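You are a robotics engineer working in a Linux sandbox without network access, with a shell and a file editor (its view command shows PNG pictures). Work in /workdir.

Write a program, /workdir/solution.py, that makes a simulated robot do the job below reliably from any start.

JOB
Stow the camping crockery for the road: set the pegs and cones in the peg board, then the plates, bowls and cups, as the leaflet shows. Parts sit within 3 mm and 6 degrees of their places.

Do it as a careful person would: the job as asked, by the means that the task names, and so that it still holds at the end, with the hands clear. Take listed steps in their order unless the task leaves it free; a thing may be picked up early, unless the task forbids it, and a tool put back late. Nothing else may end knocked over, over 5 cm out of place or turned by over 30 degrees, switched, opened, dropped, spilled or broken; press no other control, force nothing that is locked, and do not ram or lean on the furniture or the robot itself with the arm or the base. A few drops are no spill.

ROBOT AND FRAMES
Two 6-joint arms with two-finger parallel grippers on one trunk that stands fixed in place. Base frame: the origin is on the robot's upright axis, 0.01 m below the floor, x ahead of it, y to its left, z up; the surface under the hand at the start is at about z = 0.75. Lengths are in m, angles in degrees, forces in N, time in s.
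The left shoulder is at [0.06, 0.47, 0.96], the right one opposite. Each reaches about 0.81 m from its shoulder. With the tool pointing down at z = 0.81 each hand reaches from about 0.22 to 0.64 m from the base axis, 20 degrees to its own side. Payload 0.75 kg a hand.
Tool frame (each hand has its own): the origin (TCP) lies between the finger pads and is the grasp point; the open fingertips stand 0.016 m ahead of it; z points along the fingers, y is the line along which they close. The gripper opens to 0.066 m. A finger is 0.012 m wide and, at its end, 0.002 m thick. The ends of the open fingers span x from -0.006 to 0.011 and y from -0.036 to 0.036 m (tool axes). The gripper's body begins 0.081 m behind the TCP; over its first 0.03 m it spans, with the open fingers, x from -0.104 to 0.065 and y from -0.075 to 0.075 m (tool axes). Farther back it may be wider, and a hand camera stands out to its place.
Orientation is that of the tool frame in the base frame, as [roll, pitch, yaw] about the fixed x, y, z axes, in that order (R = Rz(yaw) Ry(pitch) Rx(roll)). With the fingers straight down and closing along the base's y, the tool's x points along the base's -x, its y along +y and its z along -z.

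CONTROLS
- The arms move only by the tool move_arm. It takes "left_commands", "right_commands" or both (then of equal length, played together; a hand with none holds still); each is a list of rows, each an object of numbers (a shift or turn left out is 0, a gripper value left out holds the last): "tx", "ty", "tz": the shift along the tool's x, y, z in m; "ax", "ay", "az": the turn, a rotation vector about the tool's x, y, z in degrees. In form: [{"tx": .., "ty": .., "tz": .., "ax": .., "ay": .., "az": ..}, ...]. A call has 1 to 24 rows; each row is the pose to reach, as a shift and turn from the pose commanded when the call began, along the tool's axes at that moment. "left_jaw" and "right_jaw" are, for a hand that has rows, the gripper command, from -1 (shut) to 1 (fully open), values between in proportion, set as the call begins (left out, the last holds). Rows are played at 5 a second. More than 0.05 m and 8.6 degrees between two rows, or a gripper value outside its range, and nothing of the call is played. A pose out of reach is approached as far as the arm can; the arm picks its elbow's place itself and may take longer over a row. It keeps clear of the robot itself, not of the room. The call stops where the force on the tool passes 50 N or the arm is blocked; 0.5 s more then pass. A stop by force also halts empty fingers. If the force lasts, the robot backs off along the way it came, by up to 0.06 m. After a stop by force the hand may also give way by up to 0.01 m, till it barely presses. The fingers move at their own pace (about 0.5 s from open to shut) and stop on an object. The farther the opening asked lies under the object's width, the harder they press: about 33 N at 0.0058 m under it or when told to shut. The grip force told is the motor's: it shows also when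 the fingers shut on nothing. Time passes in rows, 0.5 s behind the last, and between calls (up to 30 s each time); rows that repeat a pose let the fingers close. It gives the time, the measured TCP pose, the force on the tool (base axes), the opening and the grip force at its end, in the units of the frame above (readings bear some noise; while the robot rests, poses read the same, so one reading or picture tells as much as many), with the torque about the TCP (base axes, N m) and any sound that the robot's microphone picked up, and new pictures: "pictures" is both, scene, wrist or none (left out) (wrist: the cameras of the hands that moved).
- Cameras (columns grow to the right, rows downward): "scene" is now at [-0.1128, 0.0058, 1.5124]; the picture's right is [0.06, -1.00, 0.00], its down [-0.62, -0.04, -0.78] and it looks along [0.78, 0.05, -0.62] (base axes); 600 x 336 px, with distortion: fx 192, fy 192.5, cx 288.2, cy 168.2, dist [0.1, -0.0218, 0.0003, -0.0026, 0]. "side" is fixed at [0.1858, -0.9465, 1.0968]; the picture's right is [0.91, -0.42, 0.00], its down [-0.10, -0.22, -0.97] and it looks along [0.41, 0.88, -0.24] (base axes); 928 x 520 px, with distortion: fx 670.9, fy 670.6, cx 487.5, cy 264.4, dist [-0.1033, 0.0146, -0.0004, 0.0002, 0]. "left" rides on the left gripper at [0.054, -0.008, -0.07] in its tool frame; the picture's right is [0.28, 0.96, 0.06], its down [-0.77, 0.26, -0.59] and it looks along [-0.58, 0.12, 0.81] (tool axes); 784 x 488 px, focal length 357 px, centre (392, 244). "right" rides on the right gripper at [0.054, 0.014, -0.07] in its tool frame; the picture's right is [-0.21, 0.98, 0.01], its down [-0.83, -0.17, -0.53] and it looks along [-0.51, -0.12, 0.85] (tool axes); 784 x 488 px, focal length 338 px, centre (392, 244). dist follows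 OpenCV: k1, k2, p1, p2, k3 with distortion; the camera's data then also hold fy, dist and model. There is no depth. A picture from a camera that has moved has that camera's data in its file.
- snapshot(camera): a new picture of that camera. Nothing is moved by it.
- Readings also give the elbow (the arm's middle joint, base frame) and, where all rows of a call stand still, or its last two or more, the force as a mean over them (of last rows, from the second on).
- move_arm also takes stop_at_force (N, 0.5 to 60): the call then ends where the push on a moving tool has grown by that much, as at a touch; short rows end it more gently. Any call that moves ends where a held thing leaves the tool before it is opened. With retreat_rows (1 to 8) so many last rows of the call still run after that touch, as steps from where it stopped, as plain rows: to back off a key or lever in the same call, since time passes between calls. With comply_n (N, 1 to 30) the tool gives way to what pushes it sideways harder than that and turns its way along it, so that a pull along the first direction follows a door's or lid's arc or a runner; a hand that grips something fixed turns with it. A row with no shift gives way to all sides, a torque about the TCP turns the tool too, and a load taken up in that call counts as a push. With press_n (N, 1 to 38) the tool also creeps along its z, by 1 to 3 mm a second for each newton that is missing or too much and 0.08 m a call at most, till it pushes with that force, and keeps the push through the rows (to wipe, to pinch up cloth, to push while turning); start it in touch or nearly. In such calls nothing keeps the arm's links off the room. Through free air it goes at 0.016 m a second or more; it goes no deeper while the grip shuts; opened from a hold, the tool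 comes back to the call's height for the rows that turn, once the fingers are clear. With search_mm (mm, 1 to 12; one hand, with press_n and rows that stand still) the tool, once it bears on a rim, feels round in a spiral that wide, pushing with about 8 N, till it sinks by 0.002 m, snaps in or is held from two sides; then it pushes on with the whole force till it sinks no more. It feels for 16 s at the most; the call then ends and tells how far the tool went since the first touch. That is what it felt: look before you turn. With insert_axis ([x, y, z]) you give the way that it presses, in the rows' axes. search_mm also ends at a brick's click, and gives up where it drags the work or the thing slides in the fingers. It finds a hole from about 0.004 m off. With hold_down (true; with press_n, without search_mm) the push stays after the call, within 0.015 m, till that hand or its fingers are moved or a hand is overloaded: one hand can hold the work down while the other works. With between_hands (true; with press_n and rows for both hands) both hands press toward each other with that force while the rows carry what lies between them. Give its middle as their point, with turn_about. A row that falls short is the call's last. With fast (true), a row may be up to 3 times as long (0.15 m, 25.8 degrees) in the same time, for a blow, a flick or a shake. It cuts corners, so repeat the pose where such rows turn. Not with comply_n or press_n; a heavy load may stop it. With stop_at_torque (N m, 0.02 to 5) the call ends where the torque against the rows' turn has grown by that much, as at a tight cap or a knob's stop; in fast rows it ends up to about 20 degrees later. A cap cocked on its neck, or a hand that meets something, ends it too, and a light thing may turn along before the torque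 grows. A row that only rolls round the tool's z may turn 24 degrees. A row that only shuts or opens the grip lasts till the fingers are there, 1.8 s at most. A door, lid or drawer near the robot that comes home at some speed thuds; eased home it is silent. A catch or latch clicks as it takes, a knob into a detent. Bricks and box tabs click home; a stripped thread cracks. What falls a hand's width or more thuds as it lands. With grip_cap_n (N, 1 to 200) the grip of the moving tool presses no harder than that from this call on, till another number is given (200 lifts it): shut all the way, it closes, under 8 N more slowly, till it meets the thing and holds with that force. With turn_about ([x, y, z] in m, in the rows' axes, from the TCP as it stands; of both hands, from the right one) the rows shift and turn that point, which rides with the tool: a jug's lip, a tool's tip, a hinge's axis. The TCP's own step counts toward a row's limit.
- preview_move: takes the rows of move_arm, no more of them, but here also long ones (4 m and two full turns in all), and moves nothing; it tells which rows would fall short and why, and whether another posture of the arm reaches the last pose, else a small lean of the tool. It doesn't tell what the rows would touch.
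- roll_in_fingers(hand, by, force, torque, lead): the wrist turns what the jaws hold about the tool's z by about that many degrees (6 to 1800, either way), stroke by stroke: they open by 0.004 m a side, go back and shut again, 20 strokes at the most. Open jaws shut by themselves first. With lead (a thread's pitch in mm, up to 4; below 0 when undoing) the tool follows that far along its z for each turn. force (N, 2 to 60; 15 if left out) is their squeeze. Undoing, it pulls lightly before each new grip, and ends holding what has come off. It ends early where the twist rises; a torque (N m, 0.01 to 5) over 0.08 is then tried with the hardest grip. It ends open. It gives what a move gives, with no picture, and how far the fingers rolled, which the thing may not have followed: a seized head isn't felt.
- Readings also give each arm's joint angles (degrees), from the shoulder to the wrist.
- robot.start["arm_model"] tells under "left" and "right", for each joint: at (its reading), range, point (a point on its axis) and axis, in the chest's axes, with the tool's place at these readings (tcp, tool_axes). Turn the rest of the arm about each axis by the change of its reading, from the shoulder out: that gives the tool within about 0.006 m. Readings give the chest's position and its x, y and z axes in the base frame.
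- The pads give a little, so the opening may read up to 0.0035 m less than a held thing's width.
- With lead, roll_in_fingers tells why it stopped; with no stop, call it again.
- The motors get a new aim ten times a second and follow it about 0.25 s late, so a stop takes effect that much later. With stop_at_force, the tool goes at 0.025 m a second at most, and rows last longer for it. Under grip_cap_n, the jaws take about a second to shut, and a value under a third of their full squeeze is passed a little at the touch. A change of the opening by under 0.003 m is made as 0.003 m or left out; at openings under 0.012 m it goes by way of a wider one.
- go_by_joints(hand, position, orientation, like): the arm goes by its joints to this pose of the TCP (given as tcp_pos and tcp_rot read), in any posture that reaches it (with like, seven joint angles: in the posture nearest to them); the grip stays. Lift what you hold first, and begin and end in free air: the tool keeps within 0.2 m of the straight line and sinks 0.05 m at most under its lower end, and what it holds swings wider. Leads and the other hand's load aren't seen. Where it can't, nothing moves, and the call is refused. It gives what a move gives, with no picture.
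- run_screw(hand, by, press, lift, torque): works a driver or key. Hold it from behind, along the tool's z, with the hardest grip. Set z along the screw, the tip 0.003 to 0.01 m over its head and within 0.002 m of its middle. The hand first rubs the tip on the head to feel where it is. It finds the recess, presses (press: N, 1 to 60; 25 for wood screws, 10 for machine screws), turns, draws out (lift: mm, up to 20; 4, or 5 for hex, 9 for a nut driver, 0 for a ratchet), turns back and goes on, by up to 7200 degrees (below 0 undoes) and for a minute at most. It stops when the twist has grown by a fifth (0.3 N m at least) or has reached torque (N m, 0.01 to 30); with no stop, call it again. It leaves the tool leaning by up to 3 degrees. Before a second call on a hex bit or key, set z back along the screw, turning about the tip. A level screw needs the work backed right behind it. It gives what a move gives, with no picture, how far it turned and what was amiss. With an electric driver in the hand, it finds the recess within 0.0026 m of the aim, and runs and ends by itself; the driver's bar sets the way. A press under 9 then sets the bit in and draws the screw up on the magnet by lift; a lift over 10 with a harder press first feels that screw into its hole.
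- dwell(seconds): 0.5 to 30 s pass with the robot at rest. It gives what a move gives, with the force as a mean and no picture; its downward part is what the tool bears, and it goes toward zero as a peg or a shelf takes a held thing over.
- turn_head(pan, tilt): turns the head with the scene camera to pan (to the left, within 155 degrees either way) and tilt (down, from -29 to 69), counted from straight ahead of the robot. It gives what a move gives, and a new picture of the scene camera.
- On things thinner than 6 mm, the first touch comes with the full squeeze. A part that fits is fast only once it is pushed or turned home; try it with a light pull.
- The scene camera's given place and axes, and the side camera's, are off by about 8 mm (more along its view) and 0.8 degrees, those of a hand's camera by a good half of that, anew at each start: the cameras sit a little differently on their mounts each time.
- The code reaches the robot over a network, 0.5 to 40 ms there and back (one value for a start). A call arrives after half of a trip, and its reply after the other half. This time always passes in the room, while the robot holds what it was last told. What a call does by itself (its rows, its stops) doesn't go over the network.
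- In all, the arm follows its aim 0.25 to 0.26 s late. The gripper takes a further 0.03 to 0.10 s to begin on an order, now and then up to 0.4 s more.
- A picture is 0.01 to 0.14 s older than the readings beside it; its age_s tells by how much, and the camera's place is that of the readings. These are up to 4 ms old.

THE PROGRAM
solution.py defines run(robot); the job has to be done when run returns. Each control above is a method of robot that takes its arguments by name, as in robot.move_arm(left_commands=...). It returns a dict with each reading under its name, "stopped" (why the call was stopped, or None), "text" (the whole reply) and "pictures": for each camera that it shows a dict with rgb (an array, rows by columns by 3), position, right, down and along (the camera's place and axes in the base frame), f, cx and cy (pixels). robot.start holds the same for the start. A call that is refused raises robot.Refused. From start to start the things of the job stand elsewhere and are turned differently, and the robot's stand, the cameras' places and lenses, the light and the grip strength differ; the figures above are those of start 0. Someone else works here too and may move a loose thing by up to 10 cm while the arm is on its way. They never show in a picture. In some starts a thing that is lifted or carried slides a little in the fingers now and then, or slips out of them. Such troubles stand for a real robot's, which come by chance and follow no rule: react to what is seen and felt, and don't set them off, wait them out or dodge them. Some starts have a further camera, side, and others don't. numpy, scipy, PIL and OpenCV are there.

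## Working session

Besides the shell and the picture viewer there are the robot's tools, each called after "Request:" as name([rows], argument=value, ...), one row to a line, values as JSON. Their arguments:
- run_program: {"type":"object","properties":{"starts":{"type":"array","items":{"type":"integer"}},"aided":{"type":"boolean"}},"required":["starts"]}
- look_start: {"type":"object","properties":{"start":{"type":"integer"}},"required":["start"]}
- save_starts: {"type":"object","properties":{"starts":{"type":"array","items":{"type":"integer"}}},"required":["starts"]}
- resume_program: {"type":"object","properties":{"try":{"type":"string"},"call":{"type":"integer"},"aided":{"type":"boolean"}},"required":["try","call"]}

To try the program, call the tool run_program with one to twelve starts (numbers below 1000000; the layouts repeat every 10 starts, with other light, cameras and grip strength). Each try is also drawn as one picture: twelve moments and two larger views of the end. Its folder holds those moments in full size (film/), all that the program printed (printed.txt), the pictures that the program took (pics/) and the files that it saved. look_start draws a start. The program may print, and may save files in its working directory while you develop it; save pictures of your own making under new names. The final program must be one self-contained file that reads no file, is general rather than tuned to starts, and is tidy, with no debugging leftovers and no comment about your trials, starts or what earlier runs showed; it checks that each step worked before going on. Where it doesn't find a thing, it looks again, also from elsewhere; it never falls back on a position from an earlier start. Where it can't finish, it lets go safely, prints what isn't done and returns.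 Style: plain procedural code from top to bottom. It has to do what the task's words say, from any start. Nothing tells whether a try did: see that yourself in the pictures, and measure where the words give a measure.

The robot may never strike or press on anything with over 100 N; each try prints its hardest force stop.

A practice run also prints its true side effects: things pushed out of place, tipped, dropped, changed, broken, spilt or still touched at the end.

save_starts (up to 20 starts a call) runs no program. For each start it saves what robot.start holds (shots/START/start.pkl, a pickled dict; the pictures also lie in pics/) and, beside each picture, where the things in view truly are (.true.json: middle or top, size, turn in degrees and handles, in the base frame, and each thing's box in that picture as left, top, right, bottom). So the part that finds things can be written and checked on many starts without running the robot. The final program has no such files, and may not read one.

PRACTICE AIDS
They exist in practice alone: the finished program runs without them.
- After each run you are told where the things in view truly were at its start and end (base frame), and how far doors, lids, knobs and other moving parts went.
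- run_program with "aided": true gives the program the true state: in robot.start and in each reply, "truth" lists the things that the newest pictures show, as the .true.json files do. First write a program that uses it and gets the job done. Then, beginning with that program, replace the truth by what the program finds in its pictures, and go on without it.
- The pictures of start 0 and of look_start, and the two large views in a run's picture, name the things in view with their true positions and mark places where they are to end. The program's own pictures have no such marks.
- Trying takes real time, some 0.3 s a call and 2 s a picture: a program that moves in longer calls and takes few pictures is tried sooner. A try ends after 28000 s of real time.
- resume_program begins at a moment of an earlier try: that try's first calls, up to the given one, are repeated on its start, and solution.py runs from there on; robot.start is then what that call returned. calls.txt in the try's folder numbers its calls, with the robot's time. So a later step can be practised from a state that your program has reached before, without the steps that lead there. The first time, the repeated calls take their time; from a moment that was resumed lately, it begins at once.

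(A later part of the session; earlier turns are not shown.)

```bash
cd /workdir; ls runs/003_start0 runs/003_start0/*/; cut -c1-400 runs/003_start0/printed.txt; cat runs/003_start0/calls.txt | cut -c1-200; grep -o "'name': '[a-z ]*'" runs/003_start0/printed.txt | sort | uniq -c
```

```text
runs/003_start0:
calls.txt
film
film.png
pics
printed.txt
solution.py

runs/003_start0/film/:
00_0s.png
01_0s.png
02_6s.png
03_6s.png
04_12s.png
05_12s.png
06_18s.png
07_18s.png
08_21s.png
09_21s.png
10_21s.png
11_21s.png

runs/003_start0/pics/:
000_left.json
000_left.png
000_right.json
000_right.png
000_scene.json
000_scene.png
000_side.json
000_side.png
004_right.json
004_right.png
005_right.json
005_right.png
005_scene.json
005_scene.png
006_right.json
006_right.png
007_right.json
007_right.png
008_right.json
008_right.png
009_right.json
009_right.png
011_left.json
011_left.png
012_left.json
012_left.png
013_left.json
013_left.png
015_left.json
015_left.png
015_scene.json
015_scene.png
016_side.json
016_side.png
/workdir/runs/003_start0 3.13.15 (main, Aug  5 2026, 12:25:43) [GCC 15.3.0] ['Refused', 'start']
[{'name': 'peg board', 'centre': [0.483, -0.034, 0.761], 'size': [0.357, 0.251, 0.023], 'yaw': -90.0, 'tilt': 0, 'foot_top_z': [0.75, 0.773]}, {'name': 'crockery peg', 'centre': [0.4, 0.235, 0.798], 'size': [0.013, 0.013, 0.086], 'yaw': -90.0, 'tilt': 0, 'foot_top_z': [0.755, 0.84]}, {'name': 'crockery peg', 'centre': [0.4, 0.189, 0.798], 'size': [0.013, 0.013, 0.086], 'yaw': -90.0, 'tilt': 0, 'fo
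every row is in reach
{'stopped': None, 'text': 'right hand would fall short: row 1 (row 1: the arm is stretched; short by 0.317 m and 0.0 degrees; no clear posture reaches the last pose from here)', 'right hand would fall short': 'row 1 (row 1: the arm is stretched; short by 0.317 m and 0.0 degrees; no clear posture reaches the last pose from here)', 'truth': [{'name': 'peg board', 'centre': [0.483, -0.034, 0.761], 's
left 2.7 err [-0.2  0.  -4.2] [ 0.88  0.5  -0.1 ] [7.3, -0.1, 3.6] [3.8, -19.1, 0.0, 113.0, 0.2, 76.6, 3.7] None 1.15
time_s: 2.7
left_tcp_pos: [0.3498, 0.45, 1.0458]
left_tcp_rot: [-179.1, 9.5, -179.9]
left_wrist_force: [7.3, -0.1, 3.6]
left_moment: [0.14, 0.23, 0.05]
left_finger_gap: 0.066
left_gripper_force: 0.0
left_joint angles: [3.8, -19.1, 0.0, 113.0, 0.2, 76.6, 3.7]
left_elbow: [0.018, 0.4729, 1.263]
right_tcp_pos: [0.3186, -0.1483, 1.0125]
right_tcp_rot: [-179.4, -0.9, -179.8]
right_wrist_force: [-0.8, -1.1, -1.0]
right_moment: [-0.01, -0.08, -0.04]
right_finger_gap: 0.066
right_gripper_force: 0.1
right_joint angles: [51.0, 11.4, 0.0, 84.3, 0.3, 85.3, 50.8]
right_elbow: [0.1339, -0.3779, 1.2419]
left joints allow a turn about the tool's z of: [170.0, -170.0]
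chest position: [0.0001, 0.0001, 0.9599]
chest axes: [[1.0, 0.0, 0.0], [0.0, 1.0, 0.0], [0.0, 0.0, 1.0]]
head pan, tilt: [3.5, 38.3]
right 4.6 err [-1.2 -1.9 -0.4] [0.05 0.7  0.44] [-9.6, -6.4, -1.5] [33.7, 27.0, 0.0, 72.0, -2.4, 51.8, 5.1] None 1.34
time_s: 4.6
left_tcp_pos: [0.3497, 0.4498, 1.0457]
left_tcp_rot: [-179.1, 9.6, 179.9]
left_wrist_force: [7.9, -1.0, 3.5]
left_moment: [0.12, 0.23, 0.01]
left_finger_gap: 0.066
left_gripper_force: 0.1
left_joint angles: [3.8, -19.2, 0.0, 113.1, 0.3, 76.5, 3.6]
left_elbow: [0.018, 0.4729, 1.263]
right_tcp_pos: [0.5488, -0.1519, 0.9796]
right_tcp_rot: [179.8, 29.3, -150.5]
right_wrist_force: [-9.6, -6.4, -1.5]
right_moment: [-0.13, 0.09, -0.03]
right_finger_gap: 0.066
right_gripper_force: 0.0
right_joint angles: [33.7, 27.0, 0.0, 72.0, -2.4, 51.8, 5.1]
right_elbow: [0.217, -0.365, 1.2]
right joints allow a turn about the tool's z of: [170.0, -180.0]
chest position: [0.0001, 0.0001, 0.9599]
chest axes: [[1.0, 0.0, 0.0], [0.0, 1.0, 0.0], [0.0, 0.0, 1.0]]
head pan, tilt: [3.5, 38.3]
[{'name': 'peg board', 'centre': [0.483, -0.034, 0.761], 'size': [0.357, 0.251, 0.023], 'yaw': -90.0, 'tilt': 0, 'foot_top_z': [0.75, 0.773]}, {'name': 'crockery peg', 'centre': [0.4, 0.235, 0.798], 'size': [0.013, 0.013, 0.086], 'yaw': -90.0, 'tilt': 0, 'foot_top_z': [0.755, 0.84]}, {'name': 'crockery peg', 'centre': [0.4, 0.189, 0.798], 'size': [0.013, 0.013, 0.086], 'yaw': -90.0, 'tilt': 0, 'fo
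right 5.9 err [-2.4  1.3 -0.9] [-0.13  1.    0.41] [-12.5, -6.9, 0.1] [29.6, 38.9, 0.0, 64.5, 1.3, 22.7, -1.1] None 1.22
right 7.1 err [-3.   2.4 -1.3] [-0.29  1.    0.3 ] [-12.7, -5.4, 2.1] [28.6, 49.4, 0.0, 62.9, 5.7, 13.8, -6.0] None 0.92
[{'name': 'peg board', 'centre': [0.483, -0.034, 0.761], 'size': [0.357, 0.251, 0.023], 'yaw': -90.0, 'tilt': 0, 'foot_top_z': [0.75, 0.773]}, {'name': 'crockery peg', 'centre': [0.4, 0.235, 0.798], 'size': [0.013, 0.013, 0.086], 'yaw': -90.0, 'tilt': 0, 'foot_top_z': [0.755, 0.84]}, {'name': 'crockery peg', 'centre': [0.4, 0.189, 0.798], 'size': [0.013, 0.013, 0.086], 'yaw': -90.0, 'tilt': 0, 'fo
right 8.4 err [  0.2  -0.8 -26.4] [0.02 2.9  0.47] [3.0, 1.6, -5.6] [32.8, 46.1, 0.0, 58.1, -17.0, 9.1, 18.3] None 1.05
right 10.5 err [ -1.4   0.5 -14.8] [-0.47  1.5   0.1 ] [-1.2, -0.3, -5.0] [17.7, 30.6, 0.0, 65.8, -0.5, 65.3, 2.9] None 1.46
[{'name': 'peg board', 'centre': [0.483, -0.034, 0.761], 'size': [0.357, 0.251, 0.023], 'yaw': -90.0, 'tilt': 0, 'foot_top_z': [0.75, 0.773]}, {'name': 'crockery peg', 'centre': [0.4, 0.235, 0.798], 'size': [0.013, 0.013, 0.086], 'yaw': -90.0, 'tilt': 0, 'foot_top_z': [0.755, 0.84]}, {'name': 'crockery peg', 'centre': [0.4, 0.189, 0.798], 'size': [0.013, 0.013, 0.086], 'yaw': -90.0, 'tilt': 0, 'fo
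right 12.3 err [ 4.9  0.9 -5.3] [-0.7  0.2 -0.2] [8.5, 2.6, 2.4] [11.2, -1.2, 0.0, 94.5, 0.7, 86.9, 10.9] None 1.29
left 14.6 err [-4.7  1.8 -0.2] [ 0.55  0.6  -0.61] [-9.7, 4.2, -1.8] [22.4, 25.8, 0.0, 73.8, -0.8, 51.0, 3.1] None 1.66
[{'name': 'peg board', 'centre': [0.483, -0.034, 0.761], 'size': [0.357, 0.251, 0.023], 'yaw': -90.0, 'tilt': 0, 'foot_top_z': [0.75, 0.773]}, {'name': 'crockery peg', 'centre': [0.4, 0.235, 0.798], 'size': [0.013, 0.013, 0.086], 'yaw': -90.0, 'tilt': 0, 'foot_top_z': [0.755, 0.84]}, {'name': 'crockery peg', 'centre': [0.4, 0.189, 0.798], 'size': [0.013, 0.013, 0.086], 'yaw': -90.0, 'tilt': 0, 'fo
left 16.4 err [-1.5  1.8 -4.1] [ 0.24  0.88 -0.82] [-14.1, 9.3, 0.4] [31.7, 48.6, 0.0, 50.4, -6.5, 12.0, 7.8] None 1.38
left 17.6 err [ 0.2 -1.1  4. ] [ 0.23 -0.7  -0.49] [1.4, 0.5, 3.8] [32.8, 50.9, 0.0, 54.8, -9.5, 13.8, 11.0] None 0.97
left 20.5 err [ 0.8 -1.9 -5.9] [ 0.8  0.2 -0. ] [9.4, -2.4, 1.5] [11.5, -2.0, 0.0, 95.5, 0.8, 86.6, 11.4] None 2.1
taken dict_keys(['stopped', 'text', 'taken', 'truth', 'pictures'])
1 0.1 s preview_move
2 0.1 s preview_move
3 2.7 s move_arm
4 4.6 s move_arm
5 5.9 s move_arm
6 7.1 s move_arm
7 8.4 s move_arm
8 10.5 s move_arm
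9 12.3 s move_arm
10 14.6 s move_arm
11 16.4 s move_arm
12 17.6 s move_arm
13 20.5 s move_arm
14 20.5 s snapshot
     18 'name': 'camping cup'
      6 'name': 'camping plate'
     48 'name': 'crockery peg'
     18 'name': 'cup cone'
      6 'name': 'peg board'
```

View /workdir/runs/003_start0/film.png

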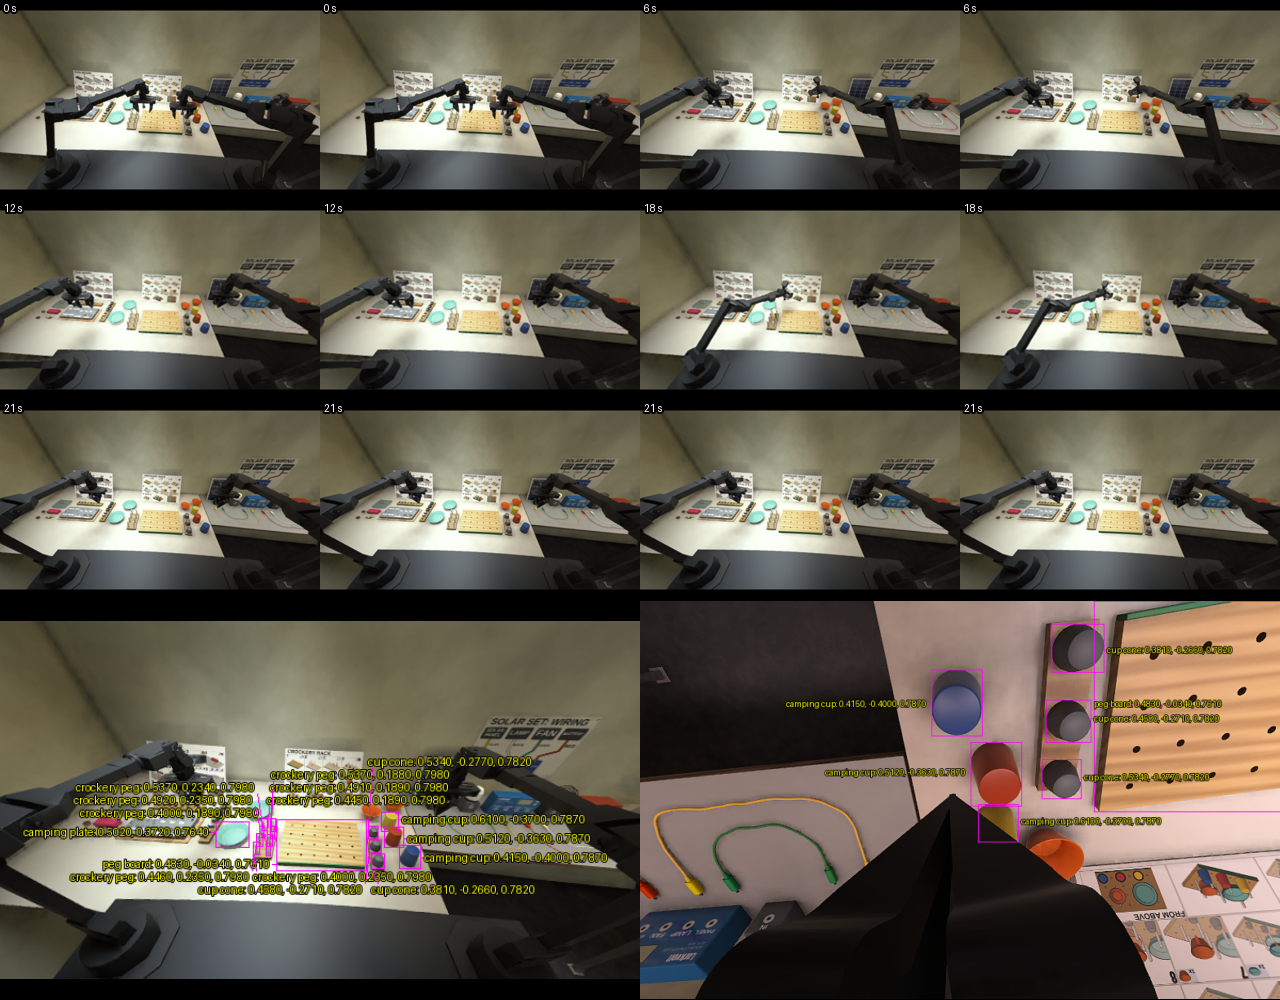

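```bash
cd /workdir; cat > mont.py <<'EOF'
import sys, cv2, numpy as np, os
# usage: mont.py out cols scale rot files...
out, cols, sc, rot = sys.argv[1], int(sys.argv[2]), float(sys.argv[3]), int(sys.argv[4])
ims=[]
for f in sys.argv[5:]:
    im=cv2.imread(f)
    if rot: im=im[::-1,::-1].copy()
    im=cv2.resize(im,(int(784*sc),int(488*sc)),interpolation=cv2.INTER_CUBIC if sc>1 else cv2.INTER_AREA)
    cv2.putText(im,os.path.basename(f)[:-4],(5,18),0,0.55,(0,255,255),2)
    ims.append(im)
while len(ims)%cols: ims.append(ims[0]*0)
cv2.imwrite(out,np.vstack([np.hstack(ims[i:i+cols]) for i in range(0,len(ims),cols)]))
EOF
P=runs/003_start0/pics; python3 mont.py v/a.png 2 1.2 1 $P/004_right.png $P/005_right.png $P/006_right.png $P/012_left.png $P/013_left.png $P/011_left.png
```

```text
(no output)
```

View /workdir/v/a.png

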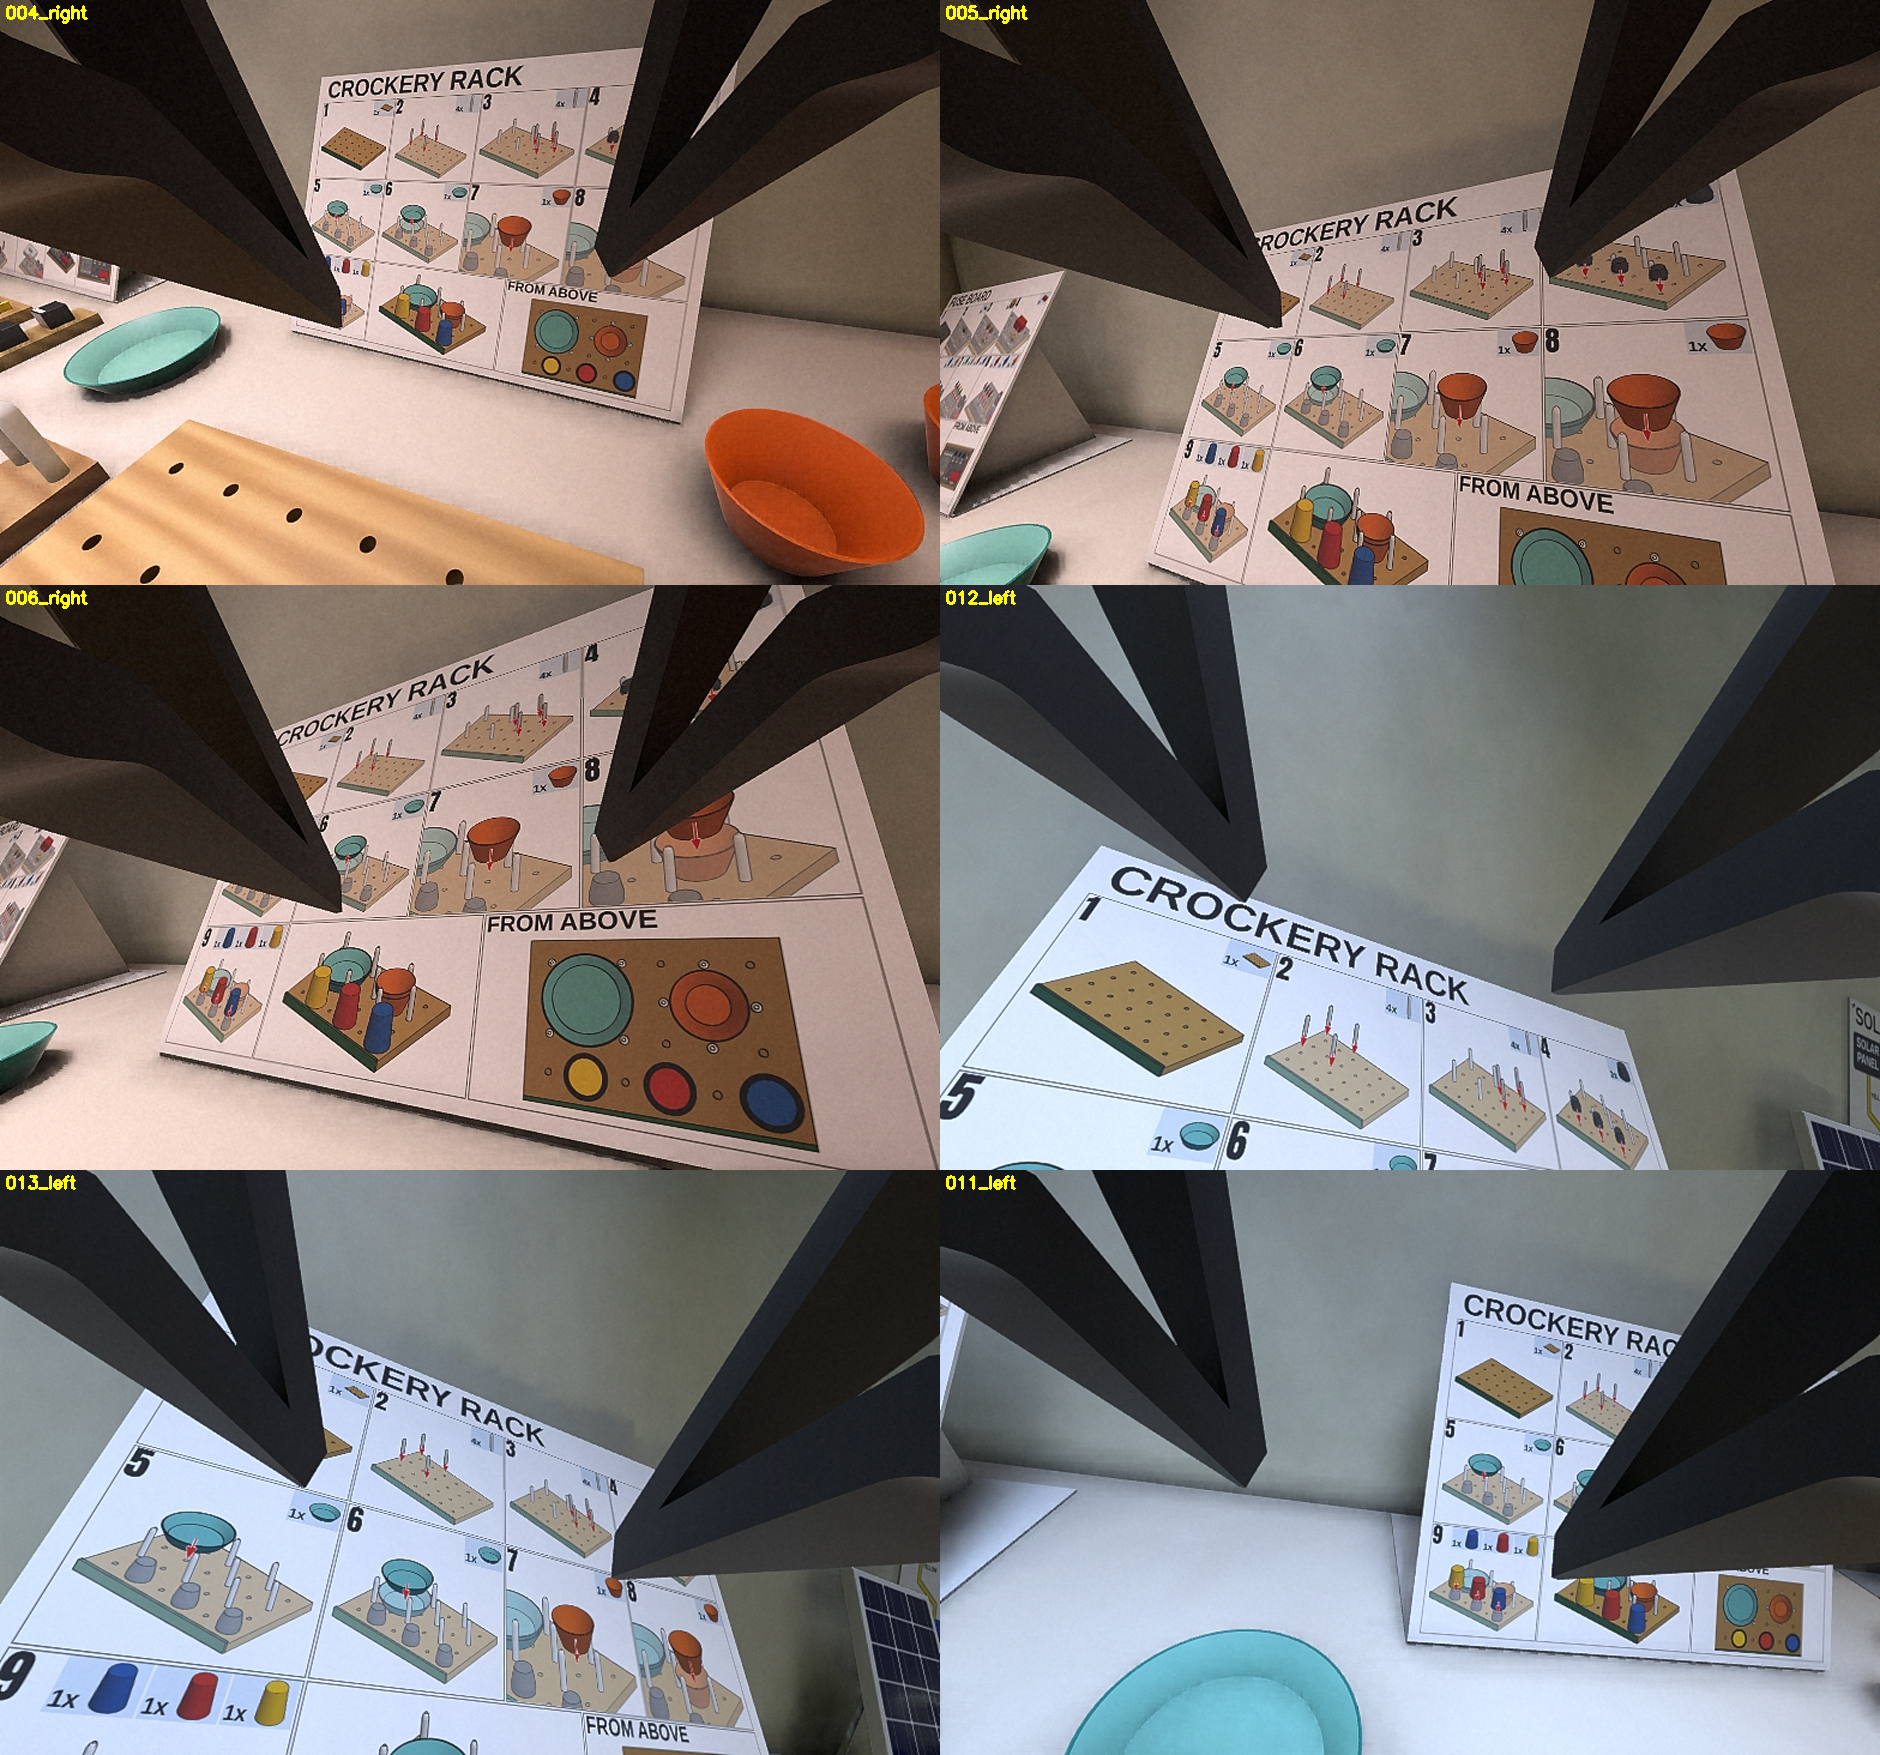

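```bash
cd /workdir; df -h . | tail -1; mkdir -p src; cat > src/devlog.py <<'EOF'


# ---- development wrapper (not part of the final program)
import pickle as _pk, time as _tm
_run = run
class _Log:
    def __init__(s, robot):
        s.r = robot; s.Refused = robot.Refused; s.start = robot.start; s.f = open('log.pkl', 'wb'); s.n = 0
        s.save('start', {}, robot.start)
    def save(s, name, k, r):
        d = dict(r); d['pictures'] = {c: {a: (b if a != 'rgb' else int(b[::7, ::7].sum())) for a, b in p.items()} for c, p in r.get('pictures', {}).items()}
        _pk.dump((name, k, d), s.f); s.f.flush()
    def __getattr__(s, name):
        def call(**k):
            try:
                r = getattr(s.r, name)(**k)
            except s.Refused as e:
                _pk.dump((name, k, {'refused': str(e), 'pictures': {}}), s.f); s.n += 1; print('REFUSED', e); raise
            s.n += 1; s.save(name, k, r); return r
        return call
def run(robot):
    global LOG
    t = _tm.time(); c = _tm.process_time()
    LOG = _Log(robot)
    _run(LOG)
    print('real time', round(_tm.time() - t), 'cpu', round(_tm.process_time() - c))
EOF
cat > logs.py <<'EOF'
import pickle, glob, cv2, numpy as np, os
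def load(d):
    """list of (name, kwargs, reply); pictures get 'file'"""
    out=[]
    with open(d+'/log.pkl','rb') as f:
        while True:
            try: out.append(pickle.load(f))
            except (EOFError, pickle.UnpicklingError): break
    files={}
    for c in ('left','right','scene','side'):
        files[c]=sorted(glob.glob(f'{d}/pics/*_{c}.png'),key=lambda x:int(os.path.basename(x).split('_')[0]))
    idx={c:0 for c in files}
    for n,k,r in out:
        for c,p in r['pictures'].items():
            p['file']=files[c][idx[c]] if idx[c]<len(files[c]) else None; idx[c]+=1
    return out
def pic(p):
    q=dict(p); q['rgb']=cv2.imread(p['file'])[:,:,::-1].copy()
    if int(q['rgb'][::7,::7].sum())!=p['rgb']: print('picture mismatch',p['file'])
    return q
EOF
cat > src/exp1.py <<'EOF'
import numpy as np
from scipy.spatial.transform import Rotation as Rot

def pose(r, h):
    T = np.eye(4); T[:3,3] = r[h+'_tcp_pos']; T[:3,:3] = Rot.from_euler('xyz', r[h+'_tcp_rot'], degrees=True).as_matrix(); return T
def tool(p, az, tilt, roll=0):
    T = np.eye(4); T[:3,3] = p
    T[:3,:3] = (Rot.from_euler('z', az, degrees=True)*Rot.from_euler('y', 180-tilt, degrees=True)*Rot.from_euler('z', roll, degrees=True)).as_matrix(); return T
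def rows(A, B, step=0.04, turn=7):
    D = np.linalg.inv(A) @ B
    rv = Rot.from_matrix(D[:3,:3]).as_rotvec(degrees=True)
    n = int(max(1, np.ceil(np.linalg.norm(D[:3,3])/step), np.ceil(np.linalg.norm(rv)/turn)))
    return [dict(zip(['tx','ty','tz','ax','ay','az'], map(float, np.r_[D[:3,3], rv]*min(k,n)/n))) for k in range(1,n+3)]
def run(robot):
    r = robot.start
    cmd = {h: pose(r,h) for h in ('left','right')}
    def go(h, T, **k):
        r = robot.move_arm(**{h+'_commands': rows(cmd[h], T)}, **k); cmd[h] = T
        if r['stopped']: print(r['stopped'])
        return r
    go('left', tool([0.3,0.55,1.05], 0, 0)); go('right', tool([0.3,-0.55,1.05], 0, 0))
    robot.turn_head(pan=0, tilt=48)
    rng = np.random.default_rng(1)
    for h, sg in (('left',1),('right',-1)):
        for i in range(24):
            az = -sg*rng.uniform(0,65); tilt = rng.uniform(-5,35); z = rng.uniform(0.90,1.05); roll = rng.uniform(-15,15)
            if i%4==3: roll = rng.choice([-70,70])
            back = (z-0.77)*np.tan(np.radians(tilt+10))
            back = min(back,0.16)
            p = np.array([0.51+rng.uniform(-.03,.03),rng.uniform(-.02,.06)*sg,z]) - back*np.array([np.cos(np.radians(az)),np.sin(np.radians(az)),0])
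            T = tool(p,az,tilt,roll)
            w = T[:3,3]-0.2*T[:3,2]-[0.06,0.47*sg,0.96]
            if np.linalg.norm(w)>0.58:
                T[:2,3] -= w[:2]/np.linalg.norm(w[:2])*(np.linalg.norm(w[:2])-np.sqrt(0.58**2-w[2]**2))
            go(h, T, pictures='wrist')
        go(h, tool([0.36,0.15*sg,1.05], 0, 0), pictures='wrist')
        go(h, tool([0.42,0.27*sg,0.98], 0, -10), pictures='wrist')
        go(h, tool([0.55,0.3*sg,1.0], 0, 10), pictures='wrist')
        go(h, tool([0.3,0.55*sg,1.05], 0, 0))
EOF
cat src/exp1.py src/devlog.py > solution.py
```

```text
/dev/vda        252G  1.5G   80G   2% /
```

Request:
run_program(starts=[0,3,5,6])

```text
start 0: the program ran to its end; ended at 145 s after 59 calls; force stops 0; side effects: none; picture: runs/004_start0/film.png
truly, at the start (base frame, m): peg board middle [0.483, -0.034, 0.761], turned -90.0 degrees; crockery peg middle [0.4, 0.235, 0.798], turned -90.0 degrees; crockery peg middle [0.4, 0.189, 0.798], turned -90.0 degrees; crockery peg middle [0.446, 0.235, 0.798], turned -90.0 degrees; crockery peg middle [0.445, 0.189, 0.798], turned -90.0 degrees; crockery peg middle [0.492, 0.235, 0.798], turned -90.0 degrees; crockery peg middle [0.491, 0.189, 0.798], turned -90.0 degrees; crockery peg middle [0.537, 0.234, 0.798], turned -90.0 degrees; crockery peg middle [0.537, 0.188, 0.798], turned -90.0 degrees; cup cone middle [0.381, -0.266, 0.782], turned -94.0 degrees; camping cup middle [0.61, -0.37, 0.787], turned -87.0 degrees; cup cone middle [0.458, -0.271, 0.782], turned -94.0 degrees; camping cup middle [0.512, -0.363, 0.787], turned -95.0 degrees; cup cone middle [0.534, -0.277, 0.782], turned -94.0 degrees; camping cup middle [0.415, -0.4, 0.787], turned -59.0 degrees;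 camping plate middle [0.502, 0.372, 0.764], turned -92.0 degrees
truly, at the end (base frame, m): peg board middle [0.483, -0.034, 0.761], turned -90.0 degrees; crockery peg middle [0.4, 0.235, 0.798], turned -90.0 degrees; crockery peg middle [0.4, 0.189, 0.798], turned -90.0 degrees; crockery peg middle [0.446, 0.235, 0.798], turned -90.0 degrees; crockery peg middle [0.445, 0.189, 0.798], turned -90.0 degrees; crockery peg middle [0.492, 0.235, 0.798], turned -90.0 degrees; crockery peg middle [0.491, 0.189, 0.798], turned -90.0 degrees; crockery peg middle [0.537, 0.234, 0.798], turned -90.0 degrees; crockery peg middle [0.537, 0.188, 0.798], turned -90.0 degrees; cup cone middle [0.381, -0.266, 0.782], turned -94.0 degrees; camping cup middle [0.61, -0.37, 0.787], turned -87.0 degrees; cup cone middle [0.458, -0.271, 0.782], turned -94.0 degrees; camping cup middle [0.512, -0.363, 0.787], turned -95.0 degrees; cup cone middle [0.534, -0.277, 0.782], turned -94.0 degrees; camping cup middle [0.415, -0.4, 0.787], turned -59.0 degrees; camping plate middle [0.502, 0.372, 0.764], turned -92.0 degrees
real time 116 cpu 1

start 3: the program ran to its end; ended at 147 s after 59 calls; force stops 0; side effects: none; picture: runs/004_start3/film.png
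truly, at the start (base frame, m): peg board middle [0.551, 0.032, 0.759], turned -89.0 degrees; crockery peg middle [0.384, 0.283, 0.792], turned -84.0 degrees; crockery peg middle [0.388, 0.241, 0.792], turned -84.0 degrees; crockery peg middle [0.425, 0.287, 0.792], turned -84.0 degrees; crockery peg middle [0.43, 0.246, 0.792], turned -84.0 degrees; crockery peg middle [0.467, 0.292, 0.792], turned -84.0 degrees; crockery peg middle [0.471, 0.25, 0.792], turned -84.0 degrees; crockery peg middle [0.508, 0.296, 0.792], turned -84.0 degrees; crockery peg middle [0.513, 0.255, 0.792], turned -84.0 degrees; cup cone middle [0.461, -0.215, 0.778], turned -84.0 degrees; camping cup middle [0.636, -0.331, 0.782], turned -85.0 degrees; cup cone middle [0.53, -0.207, 0.778], turned -84.0 degrees; camping cup middle [0.333, -0.197, 0.782], turned -113.0 degrees; cup cone middle [0.6, -0.2, 0.778], turned -84.0 degrees; camping cup middle [0.545, -0.318, 0.782], turned -99.0 degrees; camping plate middle [0.397, 0.41, 0.761], turned -102.0 degrees
truly, at the end (base frame, m): peg board middle [0.551, 0.032, 0.759], turned -89.0 degrees; crockery peg middle [0.384, 0.283, 0.792], turned -84.0 degrees; crockery peg middle [0.388, 0.241, 0.792], turned -84.0 degrees; crockery peg middle [0.425, 0.287, 0.792], turned -84.0 degrees; crockery peg middle [0.43, 0.246, 0.792], turned -84.0 degrees; crockery peg middle [0.467, 0.292, 0.792], turned -84.0 degrees; crockery peg middle [0.471, 0.25, 0.792], turned -84.0 degrees; crockery peg middle [0.508, 0.296, 0.792], turned -84.0 degrees; crockery peg middle [0.513, 0.255, 0.792], turned -84.0 degrees; cup cone middle [0.461, -0.215, 0.778], turned -84.0 degrees; camping cup middle [0.636, -0.331, 0.782], turned -85.0 degrees;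 cup cone middle [0.53, -0.207, 0.778], turned -84.0 degrees; camping cup middle [0.333, -0.197, 0.782], turned -113.0 degrees; cup cone middle [0.6, -0.2, 0.778], turned -84.0 degrees; camping cup middle [0.545, -0.318, 0.782], turned -99.0 degrees; camping plate middle [0.397, 0.41, 0.761], turned -102.0 degrees
real time 117 cpu 1

start 5: the program ran to its end; ended at 145 s after 59 calls; force stops 0; side effects: none; picture: runs/004_start5/film.png
truly, at the start (base frame, m): peg board middle [0.516, 0.014, 0.759], turned -87.0 degrees; crockery peg middle [0.394, 0.275, 0.797], turned -87.0 degrees; crockery peg middle [0.396, 0.228, 0.797], turned -87.0 degrees; crockery peg middle [0.441, 0.277, 0.797], turned -87.0 degrees; crockery peg middle [0.444, 0.23, 0.797], turned -87.0 degrees; crockery peg middle [0.488, 0.28, 0.797], turned -87.0 degrees; crockery peg middle [0.491, 0.233, 0.797], turned -87.0 degrees; crockery peg middle [0.535, 0.283, 0.797], turned -87.0 degrees; crockery peg middle [0.538, 0.235, 0.797], turned -87.0 degrees; cup cone middle [0.388, -0.228, 0.781], turned -86.0 degrees; camping cup middle [0.626, -0.277, 0.785], turned -87.0 degrees; cup cone middle [0.466, -0.223, 0.781], turned -86.0 degrees; camping cup middle [0.532, -0.333, 0.785], turned -79.0 degrees; cup cone middle [0.545, -0.217, 0.781], turned -86.0 degrees; camping cup middle [0.42, -0.357, 0.785], turned -62.0 degrees; camping plate middle [0.401, 0.396, 0.762], turned -91.0 degrees
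truly, at the end (base frame, m): peg board middle [0.516, 0.014, 0.759], turned -87.0 degrees; crockery peg middle [0.394, 0.275, 0.797], turned -87.0 degrees; crockery peg middle [0.396, 0.228, 0.797], turned -87.0 degrees; crockery peg middle [0.441, 0.277, 0.797], turned -87.0 degrees; crockery peg middle [0.444, 0.23, 0.797], turned -87.0 degrees; crockery peg middle [0.488, 0.28, 0.797], turned -87.0 degrees; crockery peg middle [0.491, 0.233, 0.797], turned -87.0 degrees; crockery peg middle [0.535, 0.283, 0.797], turned -87.0 degrees; crockery peg middle [0.538, 0.235, 0.797], turned -87.0 degrees; cup cone middle [0.388, -0.228, 0.781], turned -86.0 degrees; camping cup middle [0.626, -0.277, 0.785], turned -87.0 degrees; cup cone middle [0.466, -0.223, 0.781], turned -86.0 degrees; camping cup middle [0.532, -0.333, 0.785], turned -79.0 degrees; cup cone middle [0.545, -0.217, 0.781], turned -86.0 degrees; camping cup middle [0.42, -0.357, 0.785], turned -62.0 degrees; camping plate middle [0.401, 0.396, 0.762], turned -91.0 degrees
real time 119 cpu 1

start 6: the program ran to its end; ended at 145 s after 59 calls; force stops 0; side effects: none; picture: runs/004_start6/film.png
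truly, at the start (base frame, m): peg board middle [0.553, -0.026, 0.751], turned -88.0 degrees; crockery peg middle [0.389, 0.254, 0.785], turned -102.0 degrees; crockery peg middle [0.38, 0.212, 0.785], turned -102.0 degrees; crockery peg middle [0.431, 0.245, 0.785], turned -102.0 degrees; crockery peg middle [0.422, 0.203, 0.785], turned -102.0 degrees; crockery peg middle [0.472, 0.235, 0.785], turned -102.0 degrees; crockery peg middle [0.463, 0.194, 0.785], turned -102.0 degrees; crockery peg middle [0.514, 0.226, 0.785], turned -102.0 degrees; crockery peg middle [0.505, 0.184, 0.785], turned -102.0 degrees; cup cone middle [0.402, -0.271, 0.77], turned -81.0 degrees; camping cup middle [0.61, -0.409, 0.774], turned -123.0 degrees; cup cone middle [0.472, -0.261, 0.77], turned -81.0 degrees; camping cup middle [0.35, -0.355, 0.774], turned -86.0 degrees; cup cone middle [0.542, -0.25, 0.77], turned -81.0 degrees; camping cup middle [0.505, -0.377, 0.774], turned -101.0 degrees; camping plate middle [0.542, 0.368, 0.753], turned -102.0 degrees
truly, at the end (base frame, m): peg board middle [0.553, -0.026, 0.751], turned -88.0 degrees; crockery peg middle [0.389, 0.254, 0.785], turned -102.0 degrees; crockery peg middle [0.38, 0.212, 0.785], turned -102.0 degrees; crockery peg middle [0.431, 0.245, 0.785], turned -102.0 degrees; crockery peg middle [0.422, 0.203, 0.785], turned -102.0 degrees; crockery peg middle [0.472, 0.235, 0.785], turned -102.0 degrees; crockery peg middle [0.463, 0.194, 0.785], turned -102.0 degrees; crockery peg middle [0.514, 0.226, 0.785], turned -102.0 degrees; crockery peg middle [0.505, 0.184, 0.785], turned -102.0 degrees; cup cone middle [0.402, -0.271, 0.77], turned -81.0 degrees; camping cup middle [0.61, -0.409, 0.774], turned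 -123.0 degrees; cup cone middle [0.472, -0.261, 0.77], turned -81.0 degrees; camping cup middle [0.35, -0.355, 0.774], turned -86.0 degrees; cup cone middle [0.542, -0.25, 0.77], turned -81.0 degrees; camping cup middle [0.505, -0.377, 0.774], turned -101.0 degrees; camping plate middle [0.542, 0.368, 0.753], turned -102.0 degrees
real time 115 cpu 1
```

```bash
cd /workdir; ls -la --time-style=full-iso runs/004_start*/log.pkl; P=runs/004_start3/pics; L=($(ls $P/*_left.png)); R=($(ls $P/*_right.png)); python3 mont.py v/a.png 3 0.8 0 ${L[1]} ${L[4]} ${L[6]} ${L[25]} ${L[26]} ${L[27]} ${R[25]} ${R[26]} ${R[27]}
```

```text
-rw-r--r-- 1 agent agent 194873 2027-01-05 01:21:01.697197619 +0000 runs/004_start0/log.pkl
-rw-r--r-- 1 agent agent 194951 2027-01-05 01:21:05.497197779 +0000 runs/004_start3/log.pkl
-rw-r--r-- 1 agent agent 194389 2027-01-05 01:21:07.977980166 +0000 runs/004_start5/log.pkl
-rw-r--r-- 1 agent agent 194936 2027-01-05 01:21:00.031292142 +0000 runs/004_start6/log.pkl
```

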